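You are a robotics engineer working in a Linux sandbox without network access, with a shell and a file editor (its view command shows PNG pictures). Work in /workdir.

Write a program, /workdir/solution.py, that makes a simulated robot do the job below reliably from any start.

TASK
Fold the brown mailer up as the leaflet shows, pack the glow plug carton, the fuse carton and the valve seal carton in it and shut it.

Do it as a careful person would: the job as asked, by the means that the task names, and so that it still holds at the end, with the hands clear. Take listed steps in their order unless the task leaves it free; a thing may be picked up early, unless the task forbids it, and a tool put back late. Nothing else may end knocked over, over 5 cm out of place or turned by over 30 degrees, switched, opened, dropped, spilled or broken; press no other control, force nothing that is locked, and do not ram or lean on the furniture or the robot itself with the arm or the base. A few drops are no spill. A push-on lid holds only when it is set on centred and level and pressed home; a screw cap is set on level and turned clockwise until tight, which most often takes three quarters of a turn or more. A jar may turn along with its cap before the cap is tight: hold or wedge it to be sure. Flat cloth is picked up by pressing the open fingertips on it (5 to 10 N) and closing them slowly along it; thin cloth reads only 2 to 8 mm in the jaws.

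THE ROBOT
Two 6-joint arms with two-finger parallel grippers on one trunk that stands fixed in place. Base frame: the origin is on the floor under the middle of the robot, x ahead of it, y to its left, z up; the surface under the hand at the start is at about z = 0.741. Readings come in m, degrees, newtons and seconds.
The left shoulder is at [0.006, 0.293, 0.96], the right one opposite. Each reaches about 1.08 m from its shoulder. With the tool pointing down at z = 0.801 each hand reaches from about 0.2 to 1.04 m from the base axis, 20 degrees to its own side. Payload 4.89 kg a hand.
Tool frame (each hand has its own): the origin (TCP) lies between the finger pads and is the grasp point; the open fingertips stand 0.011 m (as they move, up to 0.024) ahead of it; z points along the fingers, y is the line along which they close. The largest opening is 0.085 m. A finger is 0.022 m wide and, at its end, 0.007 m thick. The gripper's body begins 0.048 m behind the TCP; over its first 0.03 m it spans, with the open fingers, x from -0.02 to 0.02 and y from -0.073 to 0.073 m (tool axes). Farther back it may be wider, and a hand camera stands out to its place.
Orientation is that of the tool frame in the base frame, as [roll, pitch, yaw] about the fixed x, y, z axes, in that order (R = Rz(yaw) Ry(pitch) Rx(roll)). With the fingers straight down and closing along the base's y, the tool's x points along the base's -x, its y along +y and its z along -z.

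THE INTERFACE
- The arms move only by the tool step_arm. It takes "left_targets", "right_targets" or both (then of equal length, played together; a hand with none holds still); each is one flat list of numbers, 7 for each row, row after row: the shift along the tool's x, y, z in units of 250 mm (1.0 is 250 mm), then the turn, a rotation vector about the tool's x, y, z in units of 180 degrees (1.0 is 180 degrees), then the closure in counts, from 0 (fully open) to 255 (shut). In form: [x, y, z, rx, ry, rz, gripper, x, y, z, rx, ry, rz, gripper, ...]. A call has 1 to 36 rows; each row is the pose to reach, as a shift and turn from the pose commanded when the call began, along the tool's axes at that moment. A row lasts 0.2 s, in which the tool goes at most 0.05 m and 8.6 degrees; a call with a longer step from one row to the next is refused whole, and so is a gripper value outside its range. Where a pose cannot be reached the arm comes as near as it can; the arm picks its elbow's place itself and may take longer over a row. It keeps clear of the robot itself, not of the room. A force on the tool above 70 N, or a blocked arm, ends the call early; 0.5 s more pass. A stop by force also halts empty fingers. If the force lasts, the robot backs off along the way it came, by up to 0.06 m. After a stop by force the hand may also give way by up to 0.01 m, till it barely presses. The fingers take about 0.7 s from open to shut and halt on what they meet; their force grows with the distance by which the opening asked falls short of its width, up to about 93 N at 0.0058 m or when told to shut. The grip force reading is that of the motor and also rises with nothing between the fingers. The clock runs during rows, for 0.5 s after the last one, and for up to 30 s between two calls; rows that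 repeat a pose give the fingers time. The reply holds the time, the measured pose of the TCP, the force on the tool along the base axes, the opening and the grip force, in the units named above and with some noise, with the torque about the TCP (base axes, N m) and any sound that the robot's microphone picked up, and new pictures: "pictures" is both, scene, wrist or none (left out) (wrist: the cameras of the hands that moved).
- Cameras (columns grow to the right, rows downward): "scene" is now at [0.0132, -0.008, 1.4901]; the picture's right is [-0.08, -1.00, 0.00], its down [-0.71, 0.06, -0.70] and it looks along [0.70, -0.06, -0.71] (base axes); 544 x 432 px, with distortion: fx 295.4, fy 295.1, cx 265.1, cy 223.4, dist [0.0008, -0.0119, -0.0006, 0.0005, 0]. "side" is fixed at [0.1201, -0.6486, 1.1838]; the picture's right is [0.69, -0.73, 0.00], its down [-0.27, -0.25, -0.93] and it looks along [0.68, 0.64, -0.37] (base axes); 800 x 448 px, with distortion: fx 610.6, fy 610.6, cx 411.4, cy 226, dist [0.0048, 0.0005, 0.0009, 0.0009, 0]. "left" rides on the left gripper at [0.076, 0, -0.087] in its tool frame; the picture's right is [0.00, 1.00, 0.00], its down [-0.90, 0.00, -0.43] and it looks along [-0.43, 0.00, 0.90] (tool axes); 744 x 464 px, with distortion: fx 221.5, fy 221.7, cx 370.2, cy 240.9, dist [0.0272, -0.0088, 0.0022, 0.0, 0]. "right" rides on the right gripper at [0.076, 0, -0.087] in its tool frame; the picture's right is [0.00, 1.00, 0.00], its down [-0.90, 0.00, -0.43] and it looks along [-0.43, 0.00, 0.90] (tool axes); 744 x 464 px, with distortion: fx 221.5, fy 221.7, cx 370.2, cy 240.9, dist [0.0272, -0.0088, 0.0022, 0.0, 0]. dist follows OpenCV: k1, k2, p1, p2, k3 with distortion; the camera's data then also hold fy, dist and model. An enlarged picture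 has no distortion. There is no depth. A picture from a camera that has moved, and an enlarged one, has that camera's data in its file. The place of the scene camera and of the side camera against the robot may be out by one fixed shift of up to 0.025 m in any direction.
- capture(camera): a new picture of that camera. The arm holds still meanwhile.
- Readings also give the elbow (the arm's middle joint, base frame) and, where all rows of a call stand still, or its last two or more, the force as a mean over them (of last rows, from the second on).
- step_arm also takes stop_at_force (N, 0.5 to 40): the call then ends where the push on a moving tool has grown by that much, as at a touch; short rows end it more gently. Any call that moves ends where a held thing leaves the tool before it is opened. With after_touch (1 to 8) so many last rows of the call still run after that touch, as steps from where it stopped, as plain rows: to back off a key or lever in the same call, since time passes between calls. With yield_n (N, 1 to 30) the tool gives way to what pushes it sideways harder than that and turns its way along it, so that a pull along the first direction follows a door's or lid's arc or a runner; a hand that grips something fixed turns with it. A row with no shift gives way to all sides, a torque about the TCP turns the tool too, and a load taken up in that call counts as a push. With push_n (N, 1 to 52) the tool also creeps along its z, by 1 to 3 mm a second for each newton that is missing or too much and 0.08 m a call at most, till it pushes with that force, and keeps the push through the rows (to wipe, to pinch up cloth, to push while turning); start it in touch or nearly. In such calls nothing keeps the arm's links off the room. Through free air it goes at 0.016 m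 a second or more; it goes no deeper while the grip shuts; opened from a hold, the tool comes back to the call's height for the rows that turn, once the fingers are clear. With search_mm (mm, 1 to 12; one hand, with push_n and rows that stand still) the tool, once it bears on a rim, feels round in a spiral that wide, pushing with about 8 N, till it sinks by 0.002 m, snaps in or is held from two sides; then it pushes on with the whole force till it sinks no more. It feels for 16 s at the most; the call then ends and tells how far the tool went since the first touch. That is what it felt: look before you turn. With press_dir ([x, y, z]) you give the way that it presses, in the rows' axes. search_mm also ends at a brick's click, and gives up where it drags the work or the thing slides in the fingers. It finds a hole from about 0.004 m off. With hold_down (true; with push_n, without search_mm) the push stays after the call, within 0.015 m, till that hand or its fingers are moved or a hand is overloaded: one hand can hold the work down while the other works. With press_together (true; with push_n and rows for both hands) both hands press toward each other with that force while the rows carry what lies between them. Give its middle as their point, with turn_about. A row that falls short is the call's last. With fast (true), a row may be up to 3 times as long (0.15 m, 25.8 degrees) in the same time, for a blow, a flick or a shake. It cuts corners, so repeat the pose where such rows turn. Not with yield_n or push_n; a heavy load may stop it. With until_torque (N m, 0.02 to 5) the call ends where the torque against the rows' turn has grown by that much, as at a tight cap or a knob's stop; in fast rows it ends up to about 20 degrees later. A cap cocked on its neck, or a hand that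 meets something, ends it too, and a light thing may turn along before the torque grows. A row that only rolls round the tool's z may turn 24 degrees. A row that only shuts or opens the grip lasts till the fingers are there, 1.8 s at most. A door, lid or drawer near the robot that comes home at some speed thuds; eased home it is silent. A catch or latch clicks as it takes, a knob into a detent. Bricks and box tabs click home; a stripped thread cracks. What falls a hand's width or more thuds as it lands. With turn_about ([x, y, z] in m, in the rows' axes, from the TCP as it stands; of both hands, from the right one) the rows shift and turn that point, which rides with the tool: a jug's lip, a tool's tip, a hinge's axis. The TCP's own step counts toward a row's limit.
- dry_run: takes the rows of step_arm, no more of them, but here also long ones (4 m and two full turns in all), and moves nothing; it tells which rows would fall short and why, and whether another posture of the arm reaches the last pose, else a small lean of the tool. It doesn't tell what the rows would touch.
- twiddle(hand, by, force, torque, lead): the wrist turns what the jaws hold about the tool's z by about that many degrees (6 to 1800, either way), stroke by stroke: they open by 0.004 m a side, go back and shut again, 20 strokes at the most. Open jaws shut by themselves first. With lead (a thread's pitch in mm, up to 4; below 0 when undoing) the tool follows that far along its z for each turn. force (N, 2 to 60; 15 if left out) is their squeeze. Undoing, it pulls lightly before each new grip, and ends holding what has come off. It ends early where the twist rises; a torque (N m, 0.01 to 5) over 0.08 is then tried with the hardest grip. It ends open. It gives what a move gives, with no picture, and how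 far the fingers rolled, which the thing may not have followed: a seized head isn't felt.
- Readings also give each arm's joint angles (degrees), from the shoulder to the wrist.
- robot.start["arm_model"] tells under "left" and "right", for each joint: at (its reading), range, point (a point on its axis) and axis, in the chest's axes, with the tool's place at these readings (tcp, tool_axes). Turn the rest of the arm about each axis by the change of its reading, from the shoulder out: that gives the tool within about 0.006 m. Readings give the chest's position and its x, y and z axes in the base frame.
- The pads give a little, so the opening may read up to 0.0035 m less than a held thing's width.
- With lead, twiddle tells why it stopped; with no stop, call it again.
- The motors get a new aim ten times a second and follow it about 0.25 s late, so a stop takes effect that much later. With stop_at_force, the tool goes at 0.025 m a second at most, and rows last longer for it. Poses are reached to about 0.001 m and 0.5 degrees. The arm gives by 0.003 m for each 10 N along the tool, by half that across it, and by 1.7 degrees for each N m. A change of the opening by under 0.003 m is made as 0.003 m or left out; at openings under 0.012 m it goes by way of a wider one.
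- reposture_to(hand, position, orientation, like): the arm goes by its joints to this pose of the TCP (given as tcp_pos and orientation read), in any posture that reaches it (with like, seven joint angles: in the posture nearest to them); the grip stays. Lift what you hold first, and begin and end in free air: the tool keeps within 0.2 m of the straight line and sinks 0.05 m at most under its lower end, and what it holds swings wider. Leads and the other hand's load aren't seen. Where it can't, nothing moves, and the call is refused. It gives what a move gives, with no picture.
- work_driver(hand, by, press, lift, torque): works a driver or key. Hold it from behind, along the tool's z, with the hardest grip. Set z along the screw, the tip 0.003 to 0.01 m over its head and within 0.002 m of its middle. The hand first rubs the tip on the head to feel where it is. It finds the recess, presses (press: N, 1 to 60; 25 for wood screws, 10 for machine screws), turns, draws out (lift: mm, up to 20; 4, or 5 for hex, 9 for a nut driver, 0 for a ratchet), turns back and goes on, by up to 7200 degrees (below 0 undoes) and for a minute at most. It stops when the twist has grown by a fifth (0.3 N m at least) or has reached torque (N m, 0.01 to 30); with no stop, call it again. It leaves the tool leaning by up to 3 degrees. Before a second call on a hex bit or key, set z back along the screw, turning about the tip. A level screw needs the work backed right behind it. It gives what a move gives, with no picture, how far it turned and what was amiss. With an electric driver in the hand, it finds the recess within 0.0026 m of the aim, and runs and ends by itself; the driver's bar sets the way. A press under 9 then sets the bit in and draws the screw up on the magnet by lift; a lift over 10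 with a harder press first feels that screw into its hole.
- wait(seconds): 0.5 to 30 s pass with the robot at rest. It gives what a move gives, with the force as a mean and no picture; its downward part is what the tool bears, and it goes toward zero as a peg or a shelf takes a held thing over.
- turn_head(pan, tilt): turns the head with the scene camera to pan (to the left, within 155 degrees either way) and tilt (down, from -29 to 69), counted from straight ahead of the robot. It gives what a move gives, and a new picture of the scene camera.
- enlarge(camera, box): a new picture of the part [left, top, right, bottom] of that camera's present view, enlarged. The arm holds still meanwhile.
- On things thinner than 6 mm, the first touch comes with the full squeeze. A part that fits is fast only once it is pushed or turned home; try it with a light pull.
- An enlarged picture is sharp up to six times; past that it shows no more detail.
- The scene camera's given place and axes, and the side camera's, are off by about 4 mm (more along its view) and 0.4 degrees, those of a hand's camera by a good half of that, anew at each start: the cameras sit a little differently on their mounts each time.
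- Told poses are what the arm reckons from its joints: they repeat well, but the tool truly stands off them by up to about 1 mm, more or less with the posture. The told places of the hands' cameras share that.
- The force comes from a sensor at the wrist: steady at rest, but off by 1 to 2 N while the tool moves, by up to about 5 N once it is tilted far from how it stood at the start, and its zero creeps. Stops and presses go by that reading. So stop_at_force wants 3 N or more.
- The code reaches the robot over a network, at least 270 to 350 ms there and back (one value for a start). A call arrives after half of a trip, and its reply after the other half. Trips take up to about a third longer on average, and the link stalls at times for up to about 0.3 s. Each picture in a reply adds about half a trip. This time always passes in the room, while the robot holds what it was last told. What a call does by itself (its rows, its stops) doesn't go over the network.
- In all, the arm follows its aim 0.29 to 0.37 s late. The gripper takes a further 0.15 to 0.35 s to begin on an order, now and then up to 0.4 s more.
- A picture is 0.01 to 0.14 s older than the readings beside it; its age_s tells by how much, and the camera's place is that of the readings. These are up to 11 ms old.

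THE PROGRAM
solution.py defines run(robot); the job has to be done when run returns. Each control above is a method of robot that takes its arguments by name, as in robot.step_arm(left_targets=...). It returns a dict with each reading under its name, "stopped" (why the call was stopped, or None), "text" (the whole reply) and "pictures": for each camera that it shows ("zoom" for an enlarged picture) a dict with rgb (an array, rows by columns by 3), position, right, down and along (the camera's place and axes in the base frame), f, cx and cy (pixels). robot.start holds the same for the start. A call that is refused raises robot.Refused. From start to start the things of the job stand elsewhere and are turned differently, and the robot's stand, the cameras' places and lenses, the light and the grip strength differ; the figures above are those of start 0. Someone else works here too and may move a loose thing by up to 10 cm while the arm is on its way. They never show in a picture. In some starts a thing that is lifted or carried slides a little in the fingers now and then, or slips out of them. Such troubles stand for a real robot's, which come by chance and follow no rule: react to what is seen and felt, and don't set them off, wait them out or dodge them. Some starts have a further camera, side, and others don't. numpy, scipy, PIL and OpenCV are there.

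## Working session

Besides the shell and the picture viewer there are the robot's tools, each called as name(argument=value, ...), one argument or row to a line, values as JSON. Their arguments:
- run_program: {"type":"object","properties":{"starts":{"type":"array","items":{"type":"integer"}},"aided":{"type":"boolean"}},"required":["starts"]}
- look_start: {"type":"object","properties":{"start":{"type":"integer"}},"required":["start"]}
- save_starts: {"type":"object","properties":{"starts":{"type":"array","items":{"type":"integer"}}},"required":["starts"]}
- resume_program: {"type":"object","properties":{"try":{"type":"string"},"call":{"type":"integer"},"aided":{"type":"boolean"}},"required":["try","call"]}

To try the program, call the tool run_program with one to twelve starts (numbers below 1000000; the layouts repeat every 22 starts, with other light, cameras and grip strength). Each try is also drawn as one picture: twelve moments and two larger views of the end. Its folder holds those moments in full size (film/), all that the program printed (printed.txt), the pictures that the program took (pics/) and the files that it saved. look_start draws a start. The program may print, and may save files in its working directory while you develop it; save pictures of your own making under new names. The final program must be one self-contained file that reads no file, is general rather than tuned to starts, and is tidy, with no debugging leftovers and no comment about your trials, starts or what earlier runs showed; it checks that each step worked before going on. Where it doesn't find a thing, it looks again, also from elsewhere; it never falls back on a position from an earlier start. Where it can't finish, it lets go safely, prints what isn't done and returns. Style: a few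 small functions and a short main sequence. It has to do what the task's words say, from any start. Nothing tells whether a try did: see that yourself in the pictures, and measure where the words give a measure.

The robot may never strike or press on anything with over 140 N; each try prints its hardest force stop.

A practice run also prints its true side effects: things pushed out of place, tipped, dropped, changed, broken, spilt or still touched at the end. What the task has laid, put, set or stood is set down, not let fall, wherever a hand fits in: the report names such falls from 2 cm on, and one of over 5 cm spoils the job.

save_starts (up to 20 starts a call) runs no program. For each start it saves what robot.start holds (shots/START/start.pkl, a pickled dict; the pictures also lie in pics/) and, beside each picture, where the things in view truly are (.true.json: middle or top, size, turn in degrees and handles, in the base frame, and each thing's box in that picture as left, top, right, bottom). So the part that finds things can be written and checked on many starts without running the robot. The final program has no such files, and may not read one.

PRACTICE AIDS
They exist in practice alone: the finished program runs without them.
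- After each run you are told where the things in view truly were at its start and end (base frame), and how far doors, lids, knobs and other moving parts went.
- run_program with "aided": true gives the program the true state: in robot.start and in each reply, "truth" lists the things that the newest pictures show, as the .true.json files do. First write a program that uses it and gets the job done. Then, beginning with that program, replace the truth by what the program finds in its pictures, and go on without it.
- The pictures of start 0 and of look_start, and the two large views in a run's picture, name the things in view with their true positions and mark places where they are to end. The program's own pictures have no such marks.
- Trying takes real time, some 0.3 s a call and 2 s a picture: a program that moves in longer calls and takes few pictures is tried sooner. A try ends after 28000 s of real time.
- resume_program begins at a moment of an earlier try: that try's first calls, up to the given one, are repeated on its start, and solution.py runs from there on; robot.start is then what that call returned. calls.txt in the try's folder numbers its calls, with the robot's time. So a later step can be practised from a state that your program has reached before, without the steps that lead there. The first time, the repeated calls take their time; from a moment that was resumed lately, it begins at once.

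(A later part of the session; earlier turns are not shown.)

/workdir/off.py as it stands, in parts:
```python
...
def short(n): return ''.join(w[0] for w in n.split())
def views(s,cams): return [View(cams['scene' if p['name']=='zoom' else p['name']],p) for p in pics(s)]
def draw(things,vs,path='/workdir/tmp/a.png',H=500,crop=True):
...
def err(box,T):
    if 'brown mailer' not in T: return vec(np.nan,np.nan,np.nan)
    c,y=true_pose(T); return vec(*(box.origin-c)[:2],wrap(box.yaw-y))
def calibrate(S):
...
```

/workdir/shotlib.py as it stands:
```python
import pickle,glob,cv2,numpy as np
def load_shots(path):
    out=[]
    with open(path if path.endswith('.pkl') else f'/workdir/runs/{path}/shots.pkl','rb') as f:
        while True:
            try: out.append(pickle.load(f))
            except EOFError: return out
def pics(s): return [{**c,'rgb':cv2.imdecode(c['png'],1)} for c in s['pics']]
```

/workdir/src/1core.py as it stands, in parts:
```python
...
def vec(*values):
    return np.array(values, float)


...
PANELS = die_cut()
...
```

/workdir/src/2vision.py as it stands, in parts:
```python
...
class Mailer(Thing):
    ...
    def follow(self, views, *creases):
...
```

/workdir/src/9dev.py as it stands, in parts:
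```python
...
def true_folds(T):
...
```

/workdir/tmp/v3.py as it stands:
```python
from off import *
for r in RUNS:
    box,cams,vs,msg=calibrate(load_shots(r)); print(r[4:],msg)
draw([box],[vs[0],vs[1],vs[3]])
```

```bash
cd /workdir; cat src/3steps.py
```

```text
# ---------------------------------------------------------------- holding and moving the mailer

def until(done, step, what, tries=3):
    """Repeat a step until its result is there."""
    for _ in range(tries):
        if done():
            return
        step()
    if not done():
        raise Unfinished(what)


def park(box, *hands):
    """Lift the hands clear, to where their cameras see the mailer."""
    view, ways = Frame(box.arms, (min(box.origin[0], 780), *box.origin[1:]), -90), {}
    for hand in hands:
        pose = view.tip(hand)
        rest = ((SIDE[hand] * 270, -50, 220), aim(15), pose[2])
        ways[hand] = [offset(pose, 0, 0, max(0, 170 - pose[0][2])), rest, rest, rest]
    view.move(ways)
    for hand in hands:
        box.arms.sync(hand)


def press(frame, force, poses, clear=140):
    """Bring the fingertips down on spots, given as poses, and bear on them."""
    poses = {hand: offset(pose, 0, 0, tip_radius(pose[1])) for hand, pose in poses.items()}
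    frame.move({hand: [offset(pose, 0, 0, clear)] + [offset(pose, 0, 0, 12)] * 2
                for hand, pose in poses.items()})
    for hand in poses:
        frame.arms.tare(hand)
    frame.move({hand: [offset(pose, 0, 0, -0.25 * force)] for hand, pose in poses.items()}, step=4)
    frame.arms.bear(force, *poses)


def release(box, *hands):
    box.move({hand: [offset(box.tip(hand), 0, 0, 30)] for hand in hands}, step=10)
    park(box, *hands)


def grip_wall(box, hand):
    """Take hold of a finished side wall."""
    side, attitude = SIDE[hand], aim(24)
    box.go(hand, ((side * 190, -60, 150), attitude, 30), ((side * 95, -60, 125), attitude, 30),
           ((side * 95, -40, 88), attitude, 30))
    box.go(hand, ((side * 95, -20, 45), attitude, 30), step=15)
    box.go(hand, ((side * 95, -20, 42), attitude, 2), step=0.6)
    if not 6 < box.arms.opening(hand) < 14:
        raise Unfinished(f"the {hand} wall is not in the jaws")


def drop_wall(box, hand):
    box.arms.jaws(hand, 30)
    box.shift(hand, (0, -22, 50), step=20)
    box.shift(hand, (SIDE[hand] * 40, -40, 30))
    park(box, hand)


def slide(box, hand, origin, yaw):
    """Move the mailer over the table with the hand that holds it."""
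    pose = box.tip(hand)
    box.origin, box.yaw = origin, yaw
    box.go(hand, pose, step=10)


def shove(box, table, hand, depth):
    """Push the front or back wall at its foot, from inside, till the floor's middle is so far from the table's edge."""
    u, v, _ = table.local(box.origin)
    way = np.sign(depth - v)
    foot = ((0, 44 * way, CARD + 5), aim(7 + 7 * way), 60)
    box.go(hand, offset(foot, 0, -44 * way, 140), offset(foot, 0, -30 * way, 20))
    box.go(hand, offset(foot, 0, -15 * way, 0), foot, step=8)
    slide(box, hand, table.at((u, depth, 0)), table.yaw)
    box.go(hand, offset(foot, 0, -30 * way, 20), offset(foot, 0, -44 * way, 140))
    park(box, hand)
    box.look()


# ---------------------------------------------------------------- bringing the blank to the table's edge

OVERHANG = 62
NOTCHES = vec((149, -58.5, 0), (149, 58.5, 0), (88, 226, 0))
NOTCH_PAIRS = [vec(NOTCHES[a] * (-side, 1, 1), NOTCHES[b] * (side, 1, 1))
               for a, b in ((1, 1), (0, 1), (1, 0), (0, 0), (0, 2), (2, 0)) for side in (1, -1)]


def safe_depth(swing):
    """How far in a turned blank must lie: a panel that is wholly off the table catches on its edge."""
    depths = [-(vec(*outline) @ (-sin(swing), cos(swing))).max() for *_, outline in PANELS.values()]
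    return max(OVERHANG + min(3 * abs(swing), 60), max(depths) + min(abs(swing), 12))


def route(box, table):
    """Places of the blank on its way: shifted to the work place, then turned square to the table's edge."""
    start, swing = table.local(box.origin), wrap(table.yaw - box.yaw)
    near = vec(np.clip(start[0], -20, 20), safe_depth(swing), 0)
    steps = int(np.linalg.norm(near - start) / 10) + 1
    way = [(spot, swing) for spot in np.linspace(start, near, steps, endpoint=False)]
    way += [((near[0], safe_depth(left), 0), left) for left in np.linspace(swing, 0, int(abs(swing) / 4) + 2)]
    if abs(swing) < 5:
        way = [(spot, swing * left) for spot, left in zip(np.linspace(start, way[-1][0], 20), np.linspace(1, 0, 20))]
    return [Frame(box.arms, table.at(spot), table.yaw - left, box.scale) for spot, left in way]


def in_notch(hand, place, notch, camera, clear=1, height=-1):
    """Pose with one finger on the table in a notch, its pad and its side against the card's edges."""
    inward = place.local(vec(*ARM_BASE[hand], place.origin[2])) - notch
    along, outward = vec(cos(camera), sin(camera), 0), np.sign(notch)
    across = outward * (1 - np.abs(along))
    lean = np.clip((np.linalg.norm(inward - 21 * across) - WRIST_REACH - 10) / max(4 * unit(inward) @ along, 1), 0, 28)
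    attitude = turn(np.cross(UP, across), 5) @ aim(lean, camera, camera)
    tip = notch + (11 + clear) * outward - 41 * across + (0, 0, height + 11 * sin(lean) + 3)
    return place.pose(tip, attitude, 60)


def stroke(places, notches):
    """How many of the places the fingers in these notches reach, whether both end pushing, and the hands' rolls."""
    best = 0, False, None
    for ahead in (0, 35):
        yaw = places[0].yaw + np.clip(places[-1].yaw - places[0].yaw, -ahead, ahead)
        cameras = [90 * round((22 * SIDE[hand] - 180 - yaw) / 90) for hand in HANDS]
        for count, (last, place) in enumerate(zip(places[:1] + places, places), 1):
            left, right = map(in_notch, HANDS, (place, place), notches, cameras)
            pushing = ((place.local(last.at(notches)) - notches)[:, 1] * notches[:, 1] > -1).all()
            room = min(spare_reach("left", left) + 20, spare_reach("right", right) + 20, left[0][1] - right[0][1] - 170)
            if room < 0 or not (pushing or notches[:, 1].prod() < 0):
                break
            best = max(best, (count, pushing, cameras), key=lambda option: option[:2])
    return best


def drag_blank(box, table):
    """Take the blank along its route between two fingers set in notches of its outline."""
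    places = route(box, table)
    count, _, cameras, notches = max(((*stroke(places, pair), pair) for pair in NOTCH_PAIRS), key=lambda x: x[:2])
    if count < 2:
        raise Unfinished("the blank lies where the hands cannot move it")

    def visit(*stops, **options):
        return box.arms.move({hand: [in_notch(hand, place, notch, camera, *gaps) for place, *gaps in stops]
                              for hand, notch, camera in zip(HANDS, notches, cameras)}, **options)

    visit((box, 6, 140), (box, 6, 20))
    visit((box, 6), (box, 1), step=5)
    visit(*[(place, 1) for place in places[:count]], step=20, stop_at_force=18)
    box.origin, box.yaw = places[count - 1].origin, places[count - 1].yaw
    box.move({hand: [offset(box.tip(hand), *3 * np.sign(notch))] for hand, notch in zip(HANDS, notches)})
    release(box, *HANDS)
    box.look()


def lay_at_edge(box, table):
    """Lay the blank square to the table's edge with its front wall overhanging."""
    def done():
        u, v, _ = table.local(box.origin)
        return abs(u) < 35 and -6 < v - OVERHANG < 5 and abs(wrap(box.yaw - table.yaw)) < 1.8
    until(done, lambda: drag_blank(box, table), "the blank is not at the table's edge", tries=10)


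# ---------------------------------------------------------------- front and back walls, ears, side flaps

def rocker(far, near, swing=0):
    """Left hand with one fingertip over the floor and one over the front wall, each at its height."""
    tilt = turn((cos(-135), sin(-135), 0), np.degrees(np.arcsin((near - far) / 86.5)))
    attitude = turn(UP, swing) @ tilt @ aim(50, -135, -135)
    return vec(-72, -35, CARD + tip_radius(attitude) + far) - 43.25 * attitude[:, 1], attitude, 80


def under_lid(angle, v=262, *attitude):
    return behind("back wall", (60, v), {"back wall": angle}, aim(*attitude or (58, -22)))


def get_under_lid(box):
    """See-saw the blank on the table's edge, put a finger under its far end and pin the floor."""
    start = under_lid(max(12.5, box.folds["back wall"] - 12))
    box.move({"left": [rocker(120, 110), rocker(30, 10), rocker(30, 10)],
              "right": [offset(start, 130, 0, 110), offset(start, 130, 0, 8)]})
    box.arms.tare("left")
    if box.folds["back wall"] < 22:
        box.go("left", rocker(11, -13), step=3)
        box.go("right", start, step=20)
        box.go("left", rocker(2, -12), step=2)
    else:
        box.go("right", start, step=20)
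    box.go("left", rocker(-5, 3), *[rocker(-5, 3, swing) for swing in (8, 16, 24, 32, 40)], rocker(-7, -7, 45), step=4)
    box.arms.bear(30, "left")


def fold_back_wall(box, table):
    if box.folds["back wall"] < 8:
        lay_at_edge(box, table)
    get_under_lid(box)
    keys = vec((95, 262, 58, -22, -90), (108, 240, 40, -10, -60), (120, 200, 22, 10, -30),
               (126, 150, 15, 20, -15), (130, 110, 15, 20, -15)).T

    def over(angle):
        return under_lid(angle, *[np.interp(angle, keys[0], key) for key in keys[1:]])

    box.sweep("right", over, max(14, box.folds["back wall"] - 12), 105, 22)
    box.sweep("right", over, 105, 148, 22)
    box.go("right", under_lid(133, 125, 15, 20, -15), under_lid(115, 150, 30, 0, -50),
           under_lid(95, 170, 55, 0), under_lid(62, 175, 60, 15), step=15)
    box.shift("right", (130, 0, 0))
    box.shift("left", (0, 0, 25), step=10)
    box.shift("left", (0, -30, 30))
    park(box, *HANDS)
    box.look("back wall")


def fold_front_wall(box):
    attitude = aim(48, -135, -135)

    def under(angle):
        return behind("front wall", (-50, -108), {"front wall": angle}, attitude)

    box.go("left", ((-50, -147, 110), attitude), ((-50, -147, 20), attitude))
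    press(box, 32, {"right": ((45, 26, CARD), aim(6), 60)})
    box.go("left", ((-50, -147, -32), attitude), ((-50, -108, -32), attitude), step=12)
    box.sweep("left", under, -25, 148, 32)
    box.sweep("left", under, 148, 55, 9)
    box.shift("left", (-20, -20, 30))
    park(box, "left")
    release(box, "right")
    box.look("front wall")


def fold_ear(box, hand, end):
    side, name, angles = SIDE[hand], f"{hand} {end} ear", range(0, 151, 30)
    v, leans, towards = {"back": (80, (50, 50, 48, 45, 35, 25), (25, 5, -10, -18, -30, -50)),
                         "front": (-80, (50, 48, 45, 40, 25, 14), (-25, -10, 0, 10, 25, 60))}[end]

    def against(angle, gap=0):
        attitude = aim(np.interp(angle, angles, leans), np.interp(angle, angles, towards), side=side)
        return behind(name, (side * 137, v), {"front wall": 75, "back wall": 75, name: angle}, attitude, gap)

    start = against(0, 22)
    box.go(hand, offset(start, side * 45, 0, 130), offset(start, side * 45, 0, 10))
    box.go(hand, start, step=20)
    box.sweep(hand, against, -6, 158, 26, step=8)
    box.sweep(hand, against, 158, 60, 8)
    box.shift(hand, (side * 45, 0, 80))


def fold_ears(box, hand):
    def open_ends():
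        return [end for end in ("back", "front") if box.folds[f"{hand} {end} ear"] < 68]

    def step():
        for end in open_ends():
            fold_ear(box, hand, end)
        park(box, hand)
        box.look(f"{hand} back ear", f"{hand} front ear")
    until(lambda: not open_ends(), step, f"the {hand} ears are not folded in")


def crease_side(box, hand):
    """Lift a side flap by the corner that overhangs the table, so that it stays off the table."""
    side, name = SIDE[hand], hand + " outer wall"
    attitude = aim(50, -42, -70, side)

    def under(angle):
        return behind(name, (side * 152, -40), {name: angle}, attitude)

    start = ((side * 150, -40, -46), attitude)
    box.go(hand, offset(start, side * 30, -38, 140), offset(start, side * 30, -38, 8))
    box.go(hand, start, step=12)
    box.sweep(hand, under, -28, 90, 25)
    box.sweep(hand, under, 90, 30, 8)
    box.shift(hand, (side * 35, -42, 20))
    park(box, hand)
    box.look(name)


def prepare_side(box, table, hand):
    """Fold one side's ears in and raise its flap, while the other hand bears on the floor."""
    holder, side = OTHER[hand], SIDE[hand]
    until(lambda: 2 < table.local(box.at((side * 150, 0, 0)))[1] < 18, lambda: shove(box, table, holder, 10),
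          f"the {hand} flap does not overhang the table")
    press(box, 28, {holder: ((-side * 38, 8, CARD), aim(15, 0, 0, -side), 30)})
    fold_ears(box, hand)
    until(lambda: box.folds[hand + " outer wall"] > 33, lambda: crease_side(box, hand), f"the {hand} flap lies flat")
    release(box, holder)
    box.look()


def prepare_sides(box, table):
    for hand in HANDS:
        prepare_side(box, table, hand)
    until(lambda: table.local(box.origin)[1] > 70, lambda: shove(box, table, "left", 95), "the mailer overhangs")


# ---------------------------------------------------------------- side walls

def draw_walls_up(box, hand):
    """Bear on one side's ears and pinch them together, which stands the front and back walls up."""
    side = SIDE[hand]

    def on_ears(share):
        return (side * (101 - 7 * share), 0, 67 - 13 * share), aim(0, 0, 0, side), 85 - 64 * share

    box.go(hand, offset(on_ears(0), 0, 0, 100), offset(on_ears(0), 0, 0, 18))
    box.go(hand, on_ears(0), step=4)
    box.sweep(hand, on_ears, 0, 0.7, 6)


def roll_side(box, hand):
    """Stand a side flap up, bend it over the ears and swing its end down inside."""
    side, attitude = SIDE[hand], aim(28)

    def outside(angle):
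        return (side * (143.3 + 143.7 * cos(angle)), 15, 143.7 * sin(angle) - 16.5), attitude, 62

    def over(angle):
        return ((side * (135.8 - 54 * sin(angle) + 1.5 * cos(angle)), 15, 75.5 + 54 * cos(angle) + 1.5 * sin(angle)),
                attitude, 62)

    def inside(angle):
        radius = np.interp(angle, (0, 60, 85), (42, 58, 53))
        inner, outer = 91.6 - radius * cos(angle) - 1.5 * sin(angle), np.interp(angle, (15, 40), (112, 101))
        return (side * (inner + outer) / 2, 15, 75.5 - radius * sin(angle) + 1.5 * cos(angle)), attitude, outer - inner

    rest = box.folds[hand + " outer wall"] - 5
    box.go(hand, offset(outside(rest), side * 15, 0, 110), offset(outside(rest), side * 15, 0, -5))
    box.sweep(hand, outside, rest, 88, 14)
    box.sweep(hand, over, 0, 90, 18)
    box.sweep(hand, inside, 0, 85, 17)


def latch_side(box, hand):
    """Pinch the double wall flat and press it down until both its tabs have clicked into their slots."""
    arms = box.arms
    latched = arms.clicks + 2

    def on_wall(height, opening):
        return (SIDE[hand] * 95, 15, height), aim(28), opening

    for _ in range(3):
        box.go(hand, on_wall(24, 9), *[on_wall(25, 0)] * 5)
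        arms.jaws(hand, 9.3)
        arms.tare(hand)
        for height in range(12, -12, -3):
            box.go(hand, on_wall(height, 9.3), step=2)
            if arms.load(hand) > (20 if arms.clicks >= latched else 50):
                break
        box.go(hand, on_wall(15, 9.3), step=5)
        if arms.clicks >= latched:
            break
    opening = 24 if arms.clicks >= latched else 70
    box.go(hand, on_wall(17, 24), on_wall(30, opening), step=5)
    box.go(hand, on_wall(90, opening), step=15)
    park(box, hand)


def is_latched(box, hand):
    return box.folds[hand + " outer wall"] > 84 and box.folds[hand + " wall top"] + box.folds[hand + " inner wall"] > 165


def close_side(box, hand):
    def step():
        roll_side(box, hand)
        latch_side(box, hand)
        box.look(hand + " inner wall")
    until(lambda: is_latched(box, hand), step, f"the {hand} wall is not locked", tries=1)


def close_sides(box):
    draw_walls_up(box, "left")
    box.look("front wall", "back wall")
    close_side(box, "right")
    release(box, "left")
    box.look()
    grip_wall(box, "right")
    box.look()
    close_side(box, "left")
    drop_wall(box, "right")
    box.look()


# ---------------------------------------------------------------- cartons

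def astride(height, opening):
    return (0, 0, height), aim(15), min(opening, 85)


def draw_nearer(carton, line, hand, distance):
    """Hook the fingertips behind a far carton and draw it along the line toward the arm."""
    slant = carton.yaw - line.yaw
    behind_it = 0.5 / np.max(np.abs([sin(slant), cos(slant)]) / carton.size[:2])
    hook = ((0, behind_it + 26, 12), aim(40), 0)
    line.go(hand, offset(hook, 0, -90, 130), offset(hook, 0, -20, 32))
    if not line.go(hand, offset(hook, 0, 0, 20), hook, step=5, stop_at_force=5):
        line.shift(hand, (0, -distance, 0), step=10, stop_at_force=8)
    line.shift(hand, (0, 0, 30), step=10)
    line.go(hand, ((0, -100 - distance, 200), aim(15), 85))


def close_gently(arms, hand):
    """Close in by feel, with the jaws' smallest stroke: asked for a millimetre under its width, they crush a carton."""
    free = arms.opening(hand)
    for start in (1.6, 1.95, 2.3) * 8:
        arms.move({hand: [(*arms.goal[hand][:2], free + extra) for extra in (6, start)]})
        arms.jaws(hand, free - 0.5)
        free = min(free, arms.opening(hand))
        if arms.squeeze(hand) > 4:
            return


def take(carton, hand):
    """Look at a carton from close by, grip it and lift it. Tells whether it is held."""
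    arms, planned = carton.arms, carton.origin
    carton.go(hand, offset(astride(200, 85), 0, -35, 0), astride(60, 85), astride(60, 85))
    if not carton.look(hand) or np.linalg.norm(carton.origin - planned) > 15:
        return False
    width, _, height = carton.size
    carton.go(hand, astride(height + 10, width + 20))
    if carton.go(hand, astride(7, width + 20), step=4, stop_at_force=5):
        return False
    carton.go(hand, astride(6, width + 5), step=0.15)
    close_gently(arms, hand)
    carton.shift(hand, (0, 0, 30), step=10)
    return holds(arms, hand)


def holds(arms, hand):
    return arms.squeeze(hand) > 1.5


def carry(frame, hand, *way):
    for pose in way:
        if holds(frame.arms, hand):
            frame.go(hand, (*pose, frame.arms.goal[hand][2]), step=30)


def set_down(frame, hand, pose):
    """Lower the held carton until it touches, then let go."""
    carry(frame, hand, offset(pose, 0, 0, 28))
    if holds(frame.arms, hand):
        frame.shift(hand, (0, 0, -30), step=3, stop_at_force=4)
        frame.arms.jaws(hand, frame.arms.opening(hand) + 7)
        frame.shift(hand, -85 * pose[1][:, 2], step=20)


def handle(carton, box, deliver):
    """One go at getting hold of a carton and delivering it; ends with a look at the result."""
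    hand = "left" if carton.origin[1] > box.origin[1] else "right"
    outward = carton.origin[:2] - ARM_BASE[hand]
    line = Frame(box.arms, carton.origin, np.degrees(np.arctan2(outward[1], outward[0])) - 90)
    carton.yaw = line.yaw + wrap(carton.yaw - line.yaw, 180)
    spare = spare_reach(hand, carton.pose(*astride(0, 85)))
    if spare < -15:
        draw_nearer(carton, line, hand, 15 - spare)
    elif take(carton, hand):
        deliver(hand)
    park(box, hand)
    box.look_for_cartons()


def clear_way(box, table):
    """Set aside the cartons that lie where the blank has to go, or that the raised lid would screen."""
    def gaps(points):
        swept = np.vstack([place.at(OUTLINE) for place in route(box, table)])
        return np.minimum(cdist(points, swept).min(axis=1), np.abs(table.local(points)[:, 0]) - 200)

    def in_way():
        return [carton for carton in box.cartons if gaps(carton.footprint()).min() < 18]

    def aside(carton, hand):
        others = [other.origin for other in box.cartons if other is not carton]
        spots = table.spots[np.linalg.norm(table.spots[:, :2] - ARM_BASE[hand], axis=1) < WRIST_REACH]
        room = np.min([gaps(spots) - carton.size[1] / 2 - 35, cdist(spots, others).min(axis=1) - 115,
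                       SIDE[hand] * table.local(spots)[:, 0] - 320], axis=0)
        spot = spots[np.argmax(10 * np.minimum(room, 0) - np.linalg.norm(spots - carton.origin, axis=1))]
        set_down(table, hand, (table.local(spot) + (0, 0, 6), aim(15)))

    def step():
        carton = in_way()[0]
        handle(carton, box, lambda hand: aside(carton, hand))
    until(lambda: not in_way(), step, "a carton lies in the blank's way", tries=9)


def put_in(carton, box, hand):
    """The two short cartons lie side by side on the floor and the long one across them."""
    side = CARTONS[carton.name][1]
    if side:
        pose = ((side * (61 - carton.size[0] / 2), 3, CARD + 9), turn((0, 1, 0), -8 * side) @ aim(15))
    else:
        layer = max(other.size[2] for other in box.cartons if other is not carton)
        pose = ((0, -14, CARD + layer + 5), aim(15, 0, 0, SIDE[hand]))
    beside = vec(SIDE[hand] * 240, -20, 36), pose[1]
    carry(box, hand, beside)
    box.look()
    carry(box, hand, offset(beside, 0, 0, 62), offset(pose, -12 * side, 0, 98 - pose[0][2]))
    set_down(box, hand, pose)


def pack(box):
    box.look_for_cartons()
    for carton in box.cartons:
        until(lambda: box.contains(carton), lambda: handle(carton, box, lambda hand: put_in(carton, box, hand)),
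              f"the {carton.name} carton is not packed", tries=7)


# ---------------------------------------------------------------- lid

def fold_tuck_flap(box):
    """Pinch the flap with the left hand and bend it forward."""
    def pinch(lid, flap, opening=1, out=0):
        folds = {"back wall": 90, "lid": lid, "tuck flap": flap}
        return on_panel("tuck flap", (-48, 257 + out, CARD / 2), folds), aim(lid + flap, -90, 180), opening

    rest = box.folds["lid"], box.folds["tuck flap"]
    box.go("left", ((-200, 0, 265), aim(0, 0, 180), 50), pinch(*rest, 50, 60))
    box.go("left", pinch(*rest, 50), step=15)
    box.go("left", pinch(*rest))
    box.sweep("left", lambda k: pinch(*np.array(rest) * (1 - k) + vec(-32, 112) * k), 0, 1, 15)
    box.sweep("left", lambda k: pinch(-32 + 40 * k, 112 - 54 * k), 0, 1, 9)
    box.go("left", pinch(8, 58, 40))
    box.go("left", pinch(5, 58, 40, 70), step=15)
    park(box, "left")
    box.look("tuck flap")


def fold_wing(box, hand):
    """Sweep a wing inward with one finger while the other backs the lid."""
    side, attitude = SIDE[hand], aim(55, 0, 0, SIDE[hand])

    def around(angle, gap=0):
        off = 1.5 + 6.3 * sin(angle) + 3.25 * abs(cos(angle)) + gap
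        v = 59.75 - 38 * sin(angle) + off * cos(angle)
        opening = np.interp(angle, (90, 130), (62, 58 - v))
        return (side * (87.2 + 38 * cos(angle) + off * sin(angle)), v + opening / 2, 108), attitude, opening

    start = around(0, 22)
    box.go(hand, offset(start, side * 70, 0, 110), offset(start, side * 70, 0, 30))
    box.go(hand, start, step=20)
    box.sweep(hand, around, 0, 168, 27, step=8)
    box.arms.robot.wait(seconds=4)
    box.go(hand, ((side * 58, 25, 108), attitude, 78), ((side * 125, 25, 118), attitude, 78), step=8)
    box.shift(hand, (side * 40, 0, 40))
    park(box, hand)
    box.look(hand + " lid wing")


def fold_lid_flaps(box, table):
    grip_wall(box, "right")
    slide(box, "right", table.at((table.origin[1] - 170, 100, 0)), -90)
    box.look()
    until(lambda: box.folds["tuck flap"] > 45, lambda: fold_tuck_flap(box), "the tuck flap is not folded")
    until(lambda: box.folds["left lid wing"] > 83, lambda: fold_wing(box, "left"), "the left wing is not folded")
    drop_wall(box, "right")
    box.look()
    grip_wall(box, "left")
    box.look()
    until(lambda: box.folds["right lid wing"] > 83, lambda: fold_wing(box, "right"), "the right wing is not folded")
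    drop_wall(box, "left")
    box.look()


def straddle(lid, flap, on_flap, on_lid):
    """Left hand with one fingertip on the flap and one on the lid, so far from the crease between them."""
    folds = {"back wall": 90, "lid": lid, "tuck flap": flap}
    near, far = on_panel("tuck flap", (5, 235.2 + on_flap, 0), folds), on_panel("lid", (5, 235.2 - on_lid, 0), folds)
    span = far - near
    return (near + far) / 2, aim(np.degrees(np.arctan2(span[2], span[1])), -90, 180), np.linalg.norm(span)


def shut_lid(box):
    """Keep the flap bent in while the lid comes down, then press the lid home."""
    lid = max(0, box.folds["lid"] - 2)

    def above(height):
        return on_panel("lid", (5, 240 + height, 8), {"back wall": 90, "lid": lid}), aim(lid, -90, 180), 70

    box.go("left", ((-200, 0, 260), aim(0, 0, 180), 70), above(60))
    box.go("left", above(0), step=8)
    lid = min(lid, 30)
    box.go("left", straddle(lid, 100, 40, 16), straddle(lid, 112, 40, 22), step=4)
    box.sweep("left", lambda angle: straddle(angle, 112 + angle / 10, 40, 22 + angle / 6), lid, 60, 20)
    box.go("left", straddle(66, 100, 30, 30), straddle(70, 70, 30, 30), straddle(80, 35, 28, 30),
           straddle(90, 0, 25, 30), straddle(94, 0, 25, 30), step=4)
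    release(box, "left")
    box.look("lid")


def shut(box):
    rim = ((92, 20, 72), aim(42, 0))
    box.go("right", offset(rim, 70, 0, 50))
    press(box, 22, {"right": rim}, clear=25)
    box.look()
    until(lambda: box.folds["lid"] > 85 and box.folds["tuck flap"] > 80, lambda: shut_lid(box), "the lid is not shut")
    release(box, "right")
    box.look()
```

```bash
cd /workdir; sed -i "1i import sys; sys.path.insert(0,'/workdir')" tmp/v3.py; time python3 tmp/v3.py
```

```text
start0 search [-3. -1.  0.] 2.4s fit [-3.4  1.2 -0. ] z4.6 q0.81 | calib [1.  0.1 0.2] z-0.6 scale 1.0023 q0.82 [-12.4   7.6   7.2  -0.3  -0.5  -0.1] [ 0.1 -0.5  4.   0.2  0.   0. ] [-1.4  0.2  1.6 -0.1  0.1 -0.2]
start5 search [ 1.  -3.   2.1] 2.2s fit [ 0.   1.1 -0.1] z0.2 q0.83 | calib [-0.5  0.6 -0. ] z-0.3 scale 0.9943 q0.83 [-16.2   0.3  10.8  -0.3   0.1  -0.2] [-0.7 -1.3  1.4  0.1 -0.  -0.1] [-1.   0.1 -0.5  0.  -0.1 -0.1]
start17 search [12.  1. -1.] 2.0s fit [ 6.6 -1.6  0. ] z-3.4 q0.80 | calib [0.1 1.2 0.1] z0.6 scale 0.9960 q0.82 [-12.1   6.1  -7.4  -0.3  -0.2   0.4] [ 1.4 -1.5 -2.9  0.1 -0.1 -0.2] [ 1.  -3.4 -2.2  0.1  0.3 -0.1]
start14 search [ 4.  -3.   0.4] 2.0s fit [-0.7 -4.4  0.3] z4.7 q0.79 | calib [ 0.3 -0.4  0.3] z-0.1 scale 1.0023 q0.79 [22.2  9.6  2.  -0.2 -0.5 -0. ] [ 1.1 -2.7  4.9  0.   0.3  0.1] [ 1.5 -1.9 -1.5  0.1 -0.1  0. ]
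start16 search [2.  5.  0.2] 2.1s fit [2.3 2.2 0.1] z0.6 q0.73 | calib [-0.9  0.4  0.1] z0.0 scale 0.9971 q0.73 [-1.1  4.1 23.6  0.   0.5 -0.2] [-2.3 -1.7 -0.6 -0.  -0.1  0.1] [-1.4 -3.7 -0.3 -0.  -0.  -0.1]
start20 search [ 0.   6.  -1.8] 1.9s fit [-3.  -3.9  0.1] z4.8 q0.74 | calib [ 0.9 -0.   0. ] z-1.0 scale 0.9986 q0.75 [-15.1   5.5   7.1  -0.2   0.2   0.4] [0.8 0.  4.2 0.1 0.3 0.1] [-1.5 -2.3  1.2  0.1  0.1  0.1]
start21 search [ 5.  -6.  -0.6] 2.1s fit [0.1 0.2 0.1] z0.3 q0.78 | calib [-0.6  0.6  0.2] z-0.1 scale 0.9988 q0.76 [-11.8  -0.5  20.2  -0.3  -0.   -0.5] [-0.  -0.3 -2.2  0.1  0.1 -0. ] [ 0.6  0.   2.8  0.   0.  -0. ]
real	0m18.642s
user	0m17.573s
sys	0m1.031s
```

View /workdir/tmp/a.png

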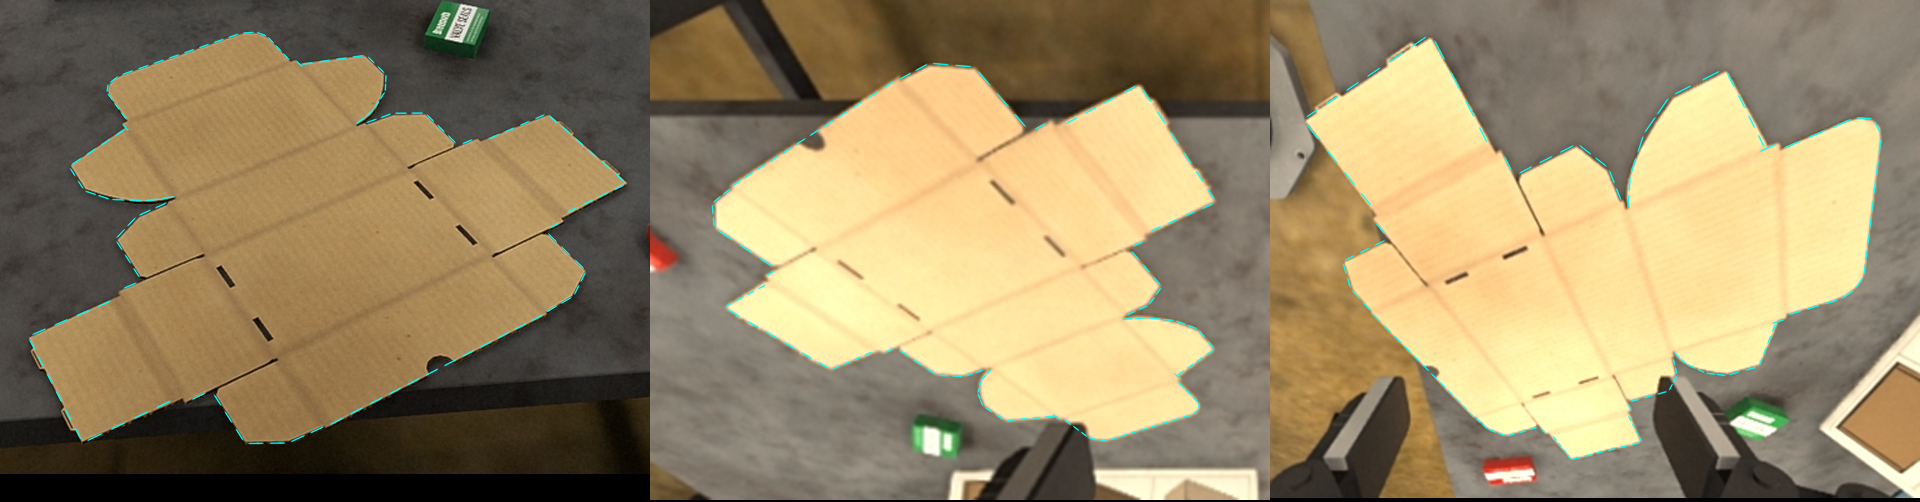

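```bash
cd /workdir; cat tmp/v1.py; python3 tmp/v1.py 040_start5; for r in 037_start0 041_start17 042_start17 044_start14 044_start16 044_start20 044_start21 056_start20 058_start20; do python3 -c "
import sys; sys.path.insert(0,'/workdir')
from shotlib import *
S=load_shots('$r'); print('$r',len(S),S[0]['where'],S[-1]['where'])"; done
```

```text
import sys; sys.path.insert(0,'/workdir')
from shotlib import *
S=load_shots(sys.argv[1])
if len(sys.argv)==2: print(*[f"{i}:{s['call']}:{s['kind'][0]}:{s['where'].split('<')[0]}" for i,s in enumerate(S)])
else:
    rows=[]
    for i in sys.argv[2:]:
        ims=[cv2.resize(p['rgb'],(int(p['rgb'].shape[1]*380/p['rgb'].shape[0]),380)) for p in pics(S[int(i)])]; r=np.hstack(ims); rows.append(cv2.copyMakeBorder(r,0,0,0,max(0,1800-r.shape[1]),0)[:,:1800])
    cv2.imwrite('/workdir/tmp/a.png',np.vstack(rows)[...,::-1])
0:4:o:survey 1:13:b:survey 2:16:c:survey 3:20:o:look_for_cartons 4:29:b:drag_blank 5:48:b:fold_back_wall 6:64:b:fold_front_wall 7:77:b:pull 8:86:b:pull 9:100:b:fold_ears 10:109:b:crease_side 11:115:b:prepare_sides 12:127:b:pull 13:141:b:fold_ears 14:150:b:crease_side 15:159:b:prepare_sides 16:165:b:close_sides 17:182:b:close_side 18:187:b:close_sides 19:193:b:close_sides 20:209:b:close_side 21:216:b:close_sides 22:220:o:look_for_cartons 23:222:c:take 24:235:b:put_in 25:246:o:look_for_cartons 26:256:o:look_for_cartons 27:258:c:take 28:270:b:put_in 29:281:o:look_for_cartons 30:283:c:take 31:296:b:put_in 32:307:o:look_for_cartons 33:314:b:fold_lid_flaps 34:325:b:fold_tuck_flap 35:334:b:fold_wing 36:341:b:fold_lid_flaps 37:347:b:fold_lid_flaps 38:356:b:fold_wing 39:363:b:fold_lid_flaps 40:371:b:shut 41:381:b:shut_lid 42:386:b:shut
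037_start0 18 survey close_side<close_sides
041_start17 18 survey close_side<close_sides
042_start17 26 close_sides<f shut<f
044_start14 16 survey drag_blank<lay_at_edge
044_start16 46 survey shut<f
044_start20 44 survey shut<f
044_start21 41 survey look_for_cartons<handle
056_start20 8 fold_lid_flaps<f shut<f
058_start20 10 fold_lid_flaps<f shut<f
```

```bash
cd /workdir; cat > tmp/v4.py <<'E'
import sys; sys.path.insert(0,'/workdir')
from off import *
run=sys.argv[1]; show=[int(a) for a in sys.argv[2:]]
S=sum([load_shots(r) for r in run.split('+')],[])
box,cams,vs,msg=calibrate(S); ims=[]
EXP=(('back wall',73),('front wall',68),('ear',80),('outer',41),('tuck',56),('wing',90),('lid',91))
for i,s in enumerate(S):
    if i<4 or s['kind']!='box': continue
    if show and i>max(show): break
    p=s['prior']; box.origin=vec(*p['origin'][:2],box.origin[2]); box.yaw=p['yaw']; T=s['truth']; cr=list(s['free'])
    if cr and 'inner' in cr[0]:
        h=cr[0].split()[0]; fix={h+' outer wall':90,h+' wall top':85,h+' inner wall':95,h+' front ear':90,h+' back ear':90,'front wall':90,'back wall':90}
        box.folds.update(fix); box.loose-=set(fix); cr=[h+' outer wall']
    elif len(cr)==2 and 'wall' in cr[0]: box.folds.update(dict.fromkeys(cr,84))
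    else:
        for n in cr: box.folds[n]=next(v for k,v in EXP if k in n); box.loose|={n,'lid'}
        if cr==['lid']: box.folds.update({'tuck flap':90,'left lid wing':90,'right lid wing':90}); box.loose={'lid'}
    vs=views(s,cams); t=time.time(); q=box.follow(vs,*cr); t=time.time()-t
    tf=true_folds(T); e=err(box,T)
    print(i,s['where'].split('<')[0][:12],e,f'q{q:.2f} {t:.1f}s',*[f'{short(n)}={box.folds[n]:.0f}/{tf.get(n,np.nan):.0f}' for n in PANELS if n in cr or abs(tf.get(n,np.nan)-box.folds[n])>3 and 'top' not in n and 'inner' not in n])
    if i in show: ims.append(draw([box],vs,None,H=430))
    if cr and cr[0] not in box.loose: box.folds[cr[0]]=90
if ims: W=max(i.shape[1] for i in ims); cv2.imwrite('tmp/a.png',np.vstack([cv2.copyMakeBorder(i,0,0,0,W-i.shape[1],0) for i in ims]))
E
time python3 tmp/v4.py 044_start16
```

```text
6 drag_blank [-0.7 -0.5 -0.2] q0.79 0.2s
7 drag_blank [-1.  -0.4 -0.1] q0.79 0.2s
8 drag_blank [-0.4 -0.3 -0.1] q0.72 0.2s
9 drag_blank [-0.5 -0.  -0.1] q0.70 0.3s
10 fold_back_wa [-0.7  0.1 -0. ] q0.63 0.4s bw=70/71
11 fold_front_w [-1.2  0.1 -0. ] q0.69 0.5s fw=66/66
12 shove [-0.3 -0.1  0. ] q0.55 0.3s
13 fold_ears [-0.   0.1 -0.3] q0.42 0.6s lfe=79/78 lbe=77/78
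14 crease_side [-0.2  0.5 -0.4] q0.43 0.4s low=42/nan
15 prepare_side [-0.4  1.2  0.1] q0.51 0.3s
16 fold_ears [-0.6  0.3  0.2] q0.39 0.7s rfe=76/77 rbe=76/76
17 crease_side [-1.5 -0.2  0.3] q0.40 0.5s row=41/nan
18 prepare_side [-0.7 -0.1 -0.3] q0.48 0.4s l=2/-1
19 shove [-0.9  0.2 -0.1] q0.59 0.4s
20 close_sides [-1.1  0.3  0.3] q0.52 0.7s fw=85/85 bw=84/85 lbe=80/84
21 close_side [-2.  -0.8 -0.1] q0.47 0.5s l=-7/-3 row=92/nan
22 close_sides [-0.8 -0.8  0.1] q0.54 0.4s bw=90/86 l=-7/2
23 close_sides [-0.6 -0.7 -0.4] q0.50 0.3s l=-7/-2
24 close_side [-1.2 -0.1  0.4] q0.48 0.5s l=-6/-1 low=88/nan
25 close_sides [-1.4  0.5  0.1] q0.51 0.3s l=-6/-2
30 put_in [-1.5  0.3  0.4] q0.51 0.3s l=-5/-1
33 put_in [-1.4  0.2  0.4] q0.51 0.3s l=-5/-1
36 put_in [-1.9  0.6  0. ] q0.42 0.3s l=-6/-1
38 fold_lid_fla [-1.7 -0.7 -0.2] q0.46 0.3s
39 fold_tuck_fl [-1.  -0.7  0.1] q0.49 0.5s tf=54/54
40 fold_wing [-1.  -0.7  0.2] q0.49 0.5s l=-4/-1 tf=58/54 llw=77/nan
41 fold_lid_fla [-1.4 -0.6 -0.1] q0.52 0.4s
42 fold_lid_fla [-1.9  0.   0. ] q0.48 0.3s tf=51/54
43 fold_wing [-1.3 -0.7 -0.2] q0.49 0.5s llw=74/78 rlw=96/nan
44 fold_lid_fla [-0.5 -0.6  0. ] q0.51 0.4s l=1/4 rlw=92/87
45 shut [-2.2  0.1 -0.1] q0.49 0.4s
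real	0m15.561s
user	0m15.397s
sys	0m0.360s
```

```bash
cd /workdir; (python3 tmp/v4.py 040_start5 > tmp/o1.txt; python3 tmp/v4.py 044_start21 > tmp/o3.txt) & (python3 tmp/v4.py 041_start17+042_start17 > tmp/o2.txt;  python3 tmp/v4.py 044_start20 > tmp/o4.txt); wait; for i in 1 2 3 4; do echo == $i; cat tmp/o$i.txt | sed 's/ [0-9.]*s//; s/  */ /g'; done
```

```text
== 1
4 drag_blank [0.4 0.3 0.1] q0.74
5 fold_back_wa [-0.2 0.4 0.1] q0.63 bw=72/74 lbe=0/-6
6 fold_front_w [-0.6 0.4 0.1] q0.71 fw=65/66 l=3/-0 rbe=0/-6
7 pull [ 0.6 0.5 -0.1] q0.42 lbe=0/-6 rbe=0/-6
8 pull [ 0.1 0.1 -0.2] q0.41 lbe=0/-6 rbe=0/-6
9 fold_ears [ 0.6 0.9 -0.1] q0.42 lfe=75/77 lbe=77/78 rbe=0/-6
10 crease_side [ 1.1 1. -0.3] q0.44 low=42/nan rbe=0/-6
11 prepare_side [ 0.3 0.3 -0. ] q0.52 rbe=0/-6
12 pull [-0.6 -0. 0. ] q0.39 rbe=0/-6
13 fold_ears [-0.8 -0.6 -0.1] q0.39 l=-3/1 rfe=79/78 rbe=77/78
14 crease_side [ 0.2 -0.1 0.2] q0.39 l=-4/1 row=42/nan
15 prepare_side [-0.5 -0.1 0.1] q0.58
16 close_sides [-0.8 0.1 -0.2] q0.51 fw=82/82 bw=85/86 lbe=79/82
17 close_side [-0.7 0.8 -0.2] q0.48 fw=90/86 l=-9/-3 row=88/nan
18 close_sides [-0.2 -0.2 -0.4] q0.55 fw=90/87 l=-8/-1
19 close_sides [-0.8 0.2 -0.4] q0.51 fw=90/86 l=-8/-2 lbe=77/80
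20 close_side [-0.8 0.5 -0.2] q0.51 l=-5/-1 low=88/nan
21 close_sides [-0.5 1. -0.1] q0.53 l=-4/-1
24 put_in [-0.6 0. -0.2] q0.52 l=-5/-1
28 put_in [-0.5 -0.5 0. ] q0.52 l=-4/-1
31 put_in [-0.4 0.7 -0.2] q0.43
33 fold_lid_fla [-1.5 0.9 -0.4] q0.46 l=-5/-1
34 fold_tuck_fl [-1.3 0.7 0.3] q0.49 tf=58/56
35 fold_wing [-0.6 1.1 0.4] q0.48 l=-8/-4 llw=82/nan
36 fold_lid_fla [-0.6 1.4 0.2] q0.54 l=-8/-4
37 fold_lid_fla [-1.4 0.9 -0.1] q0.50 tf=59/56
38 fold_wing [-1. 0.6 0. ] q0.50 tf=59/56 rlw=76/nan
39 fold_lid_fla [-1.2 0.9 0.1] q0.54
40hut [-1.3 1.9 -0.1] q0.49 0.3s rlw=75/88
41hut_lid [-0.9 2. -0.2] q0.49 0.6s l=91/91
42hut [-0.2 0.6 -0.3] q0.49 0.3s
== 2
4 drag_blank [0.2 0.7 0.1] q0.73
5 drag_blank [0.5 0.8 0.1] q0.72
6 fold_back_wa [ 0.6 -0.2 -0. ] q0.62 bw=72/72 lbe=0/-6
7 fold_front_w [0.4 0.5 0.1] q0.69 fw=65/66 rbe=0/-6
8hove [ 0.5 0.8 -0. ] q0.52 0.3s lbe=0/-6
9 fold_ears [-0. 0.3 -0.1] q0.43 lfe=80/78 lbe=75/77 rbe=0/-6
10 crease_side [ 1.1 1.5 -0.4] q0.44 low=41/nan rbe=0/-6
11 prepare_side [1.5 0.7 0. ] q0.52 rbe=0/-6
12 fold_ears [-0.1 -0.1 0.2] q0.38 l=3/0 rfe=79/78 rbe=76/78
13 crease_side [-0.2 -0.3 0.3] q0.40 l=4/0 row=42/nan
14 prepare_side [ 2.2 0.6 -0.1] q0.49
15hove [0.1 0.7 0.1] q0.57 0.4s l=4/-1
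16 close_sides [ 0.1 -0.3 0.4] q0.51 fw=81/81 bw=83/85 rbe=75/79
17 close_side [ 78.8 181.5 -8.3] q0.04 fw=90/81 bw=90/81 row=88/89
18 close_sides [-0.5 0.5 -0.3] q0.42 fw=84/82 bw=84/85 rbe=90/79
19 close_side [-0.1 0.9 0. ] q0.47 fw=90/86 bw=90/87 l=-7/-1 row=88/nan
20 close_sides [-1. -0.6 -0.1] q0.53 fw=90/86 l=-9/-2
21 close_sides [-0.2 -0.5 -0.6] q0.51 fw=90/87 bw=90/87 l=-8/-1
22 close_side [ 0.3 -0.3 -0.5] q0.50 l=-4/-1 low=88/nan
23 close_sides [-0.1 0.7 -0.2] q0.52
26 put_in [ 0.3 0.2 -0.2] q0.51
29 put_in [ 0.8 0.2 -0.8] q0.52
32 put_in [0.2 0.7 0.1] q0.43
34 fold_lid_fla [-0.6 2. -0.5] q0.46 l=-4/-1
35 fold_tuck_fl [ 0.3 0.2 -0.5] q0.49 tf=58/55
36 fold_wing [ 0.1 0.7 -0.4] q0.49 tf=58/55 llw=85/nan
37 fold_lid_fla [-0.2 1.2 -0.2] q0.52
38 fold_lid_fla [-0.7 1.6 0.1] q0.48 tf=59/55
39 fold_wing [0. 0.1 0.2] q0.48 tf=58/55 llw=82/86 rlw=95/nan
40 fold_lid_fla [-0.3 0.1 -0.1] q0.51
41hut [-1.2 0.8 -0.1] q0.50 0.4s tf=59/55
42hut_lid [-0.3 0.9 -0.1] q0.49 0.5s l=91/91
43hut [-0.2 -0. -0. ] q0.48 0.3s
== 3
9 drag_blank [-0.4 0.6 0.1] q0.68
10 fold_back_wa [-0.4 0.1 0.2] q0.63 bw=72/72
11 fold_front_w [-0.7 0.3 0.2] q0.69 fw=66/66
12hove [0.7 0.5 0.1] q0.57 0.3s
13 fold_ears [0.1 1. 0.1] q0.43 lfe=76/78 lbe=80/81
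14 crease_side [ 0.7 1.7 -0.1] q0.45 low=42/nan
15 prepare_side [0.7 1.1 0.1] q0.52
16 fold_ears [-0.2 -0.2 0.4] q0.37 l=-2/2 rfe=80/79 rbe=76/78
17 crease_side [-0.2 0.3 0.2] q0.38 l=-2/2 row=42/nan
18 prepare_side [0.8 0.9 0.2] q0.49
19hove [-0.9 0.7 -0.1] q0.59 0.4s l=4/0
20 close_sides [-0.6 0.3 -0.2] q0.51 fw=84/83 bw=83/85 lbe=83/87
21 close_side [-1.1 0.9 -0.1] q0.46 fw=90/86 bw=90/86 l=-9/-2 row=88/nan
22 close_sides [-0.7 -0.1 -0.1] q0.56 fw=90/87 bw=90/86 l=-6/2
23 close_sides [-0.3 -0.8 -0.4] q0.53 fw=90/86 l=-6/0
24 close_side [-0.2 -0.3 -0.3] q0.52 l=-3/1 low=88/nan
25 close_sides [-0.5 1. -0.2] q0.54 l=-3/1
== 4
9 drag_blank [ 0. -0.7 -0.1] q0.72
10 fold_back_wa [ 0.5 -0.5 -0. ] q0.61 bw=72/72 l=2/6
11 fold_front_w [ 0.1 -0.6 -0. ] q0.70 fw=67/69 l=3/6
12hove [ 0.6 -0.3 -0.2] q0.54 0.3s l=-0/6
13 fold_ears [-0.7 0.2 -0.1] q0.42 l=1/5 lfe=80/79 lbe=78/78
14 crease_side [ 0.9 -0.4 -0.7] q0.44 l=2/5 low=41/nan
15 prepare_side [ 0.9 -0.1 0. ] q0.53
16 fold_ears [-0.4 -1.2 0.1] q0.39 l=0/5 rfe=79/79 rbe=80/82
17 crease_side [-0.4 -0.5 0. ] q0.40 l=0/5 row=42/nan
18 prepare_side [ 1.7 -1. -0.2] q0.50
19hove [-0.5 -0.6 -0.3] q0.59 0.4s
20 close_sides [-0.5 -0.9 -0.2] q0.52 fw=84/84 bw=83/84 lfe=81/84
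21 close_side [-0.7 -0.3 0. ] q0.48 fw=90/87 bw=90/86 l=-8/-1 row=88/nan
22 close_sides [-1.2 -1. -0.4] q0.55 fw=90/86 l=-6/-1
23 close_sides [-0.3 -0.7 -0.8] q0.51 fw=90/87 bw=90/87 l=-8/2
24 close_side [ 0.2 -1.5 -0.7] q0.51 l=-1/3 low=88/nan
25 close_sides [ 0.1 -0.3 -0.4] q0.54 l=-2/5
28 put_in [ 0.4 -0.4 -1. ] q0.52 l=-2/3
31 put_in [-0.6 -0.7 -0.5] q0.52 l=-1/3
34 put_in [-0.1 -0.2 -0.3] q0.43 l=-2/3
36 fold_lid_fla [-0.5 -1.2 -0.6] q0.48
37 fold_tuck_fl [-0.5 -0.7 -0.4] q0.50 tf=59/56
38 fold_wing [-0.6 -0.3 0. ] q0.49 l=-7/-4 llw=76/nan
39 fold_lid_fla [-0.4 0. -0. ] q0.55 l=-8/-3
40 fold_lid_fla [-1. 1.1 -0.3] q0.50 tf=59/55 llw=73/77
41 fold_wing [-0.4 -0.3 -0.1] q0.50 l=0/4 tf=59/55 llw=70/78 rlw=71/nan
42 fold_lid_fla [-0.1 -0.5 -0.2] q0.55 l=-4/3
43hut [-0.9 0.4 -0.6] q0.51 0.4s l=-4/0 tf=59/55 rlw=72/90
```

```bash
cd /workdir; sed -i "s/,'front wall':90,'back wall':90}/}; box.folds.update({'front wall':87,'back wall':87})/" tmp/v4.py; python3 tmp/v4.py 040_start5 16 21 41 | tail -17 | sed 's/ [0-9.]\+s//; s/  */ /g'
```

```text
17 close_side [-0.8 0.8 -0.2] q0.50 row=88/nan
18 close_sides [-0.1 0.4 -0.2] q0.58
19 close_sides [-0.7 0.3 -0.3] q0.53
20 close_side [-1.1 0.4 -0.2] q0.50 low=88/nan
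21 close_sides [-0.8 1. -0.1] q0.54
24 put_in [-1. 0.2 -0.3] q0.52
28 put_in [-0.8 -0.1 -0.3] q0.52
31 put_in [-1.2 0.3 0.1] q0.42
33 fold_lid_fla [-1.6 0.9 -0.1] q0.45 fw=93/90
34 fold_tuck_fl [-1.5 0.7 0.2] q0.48 fw=93/90 tf=57/56
35 fold_wing [-0.7 0.9 0.1] q0.48 fw=93/90 llw=81/nan
36 fold_lid_fla [-0.7 1.2 0. ] q0.54
37 fold_lid_fla [-1.5 0.9 -0. ] q0.49 tf=60/56
38 fold_wing [-1.1 0.7 -0.1] q0.49 rlw=76/nan
39 fold_lid_fla [-1.2 0.9 0.1] q0.53 fw=92/88
40 shut [-1. 2. 0.1] q0.50 rlw=75/88
41 shut_lid [-0.7 2.1 0.1] q0.51 l=91/91
```

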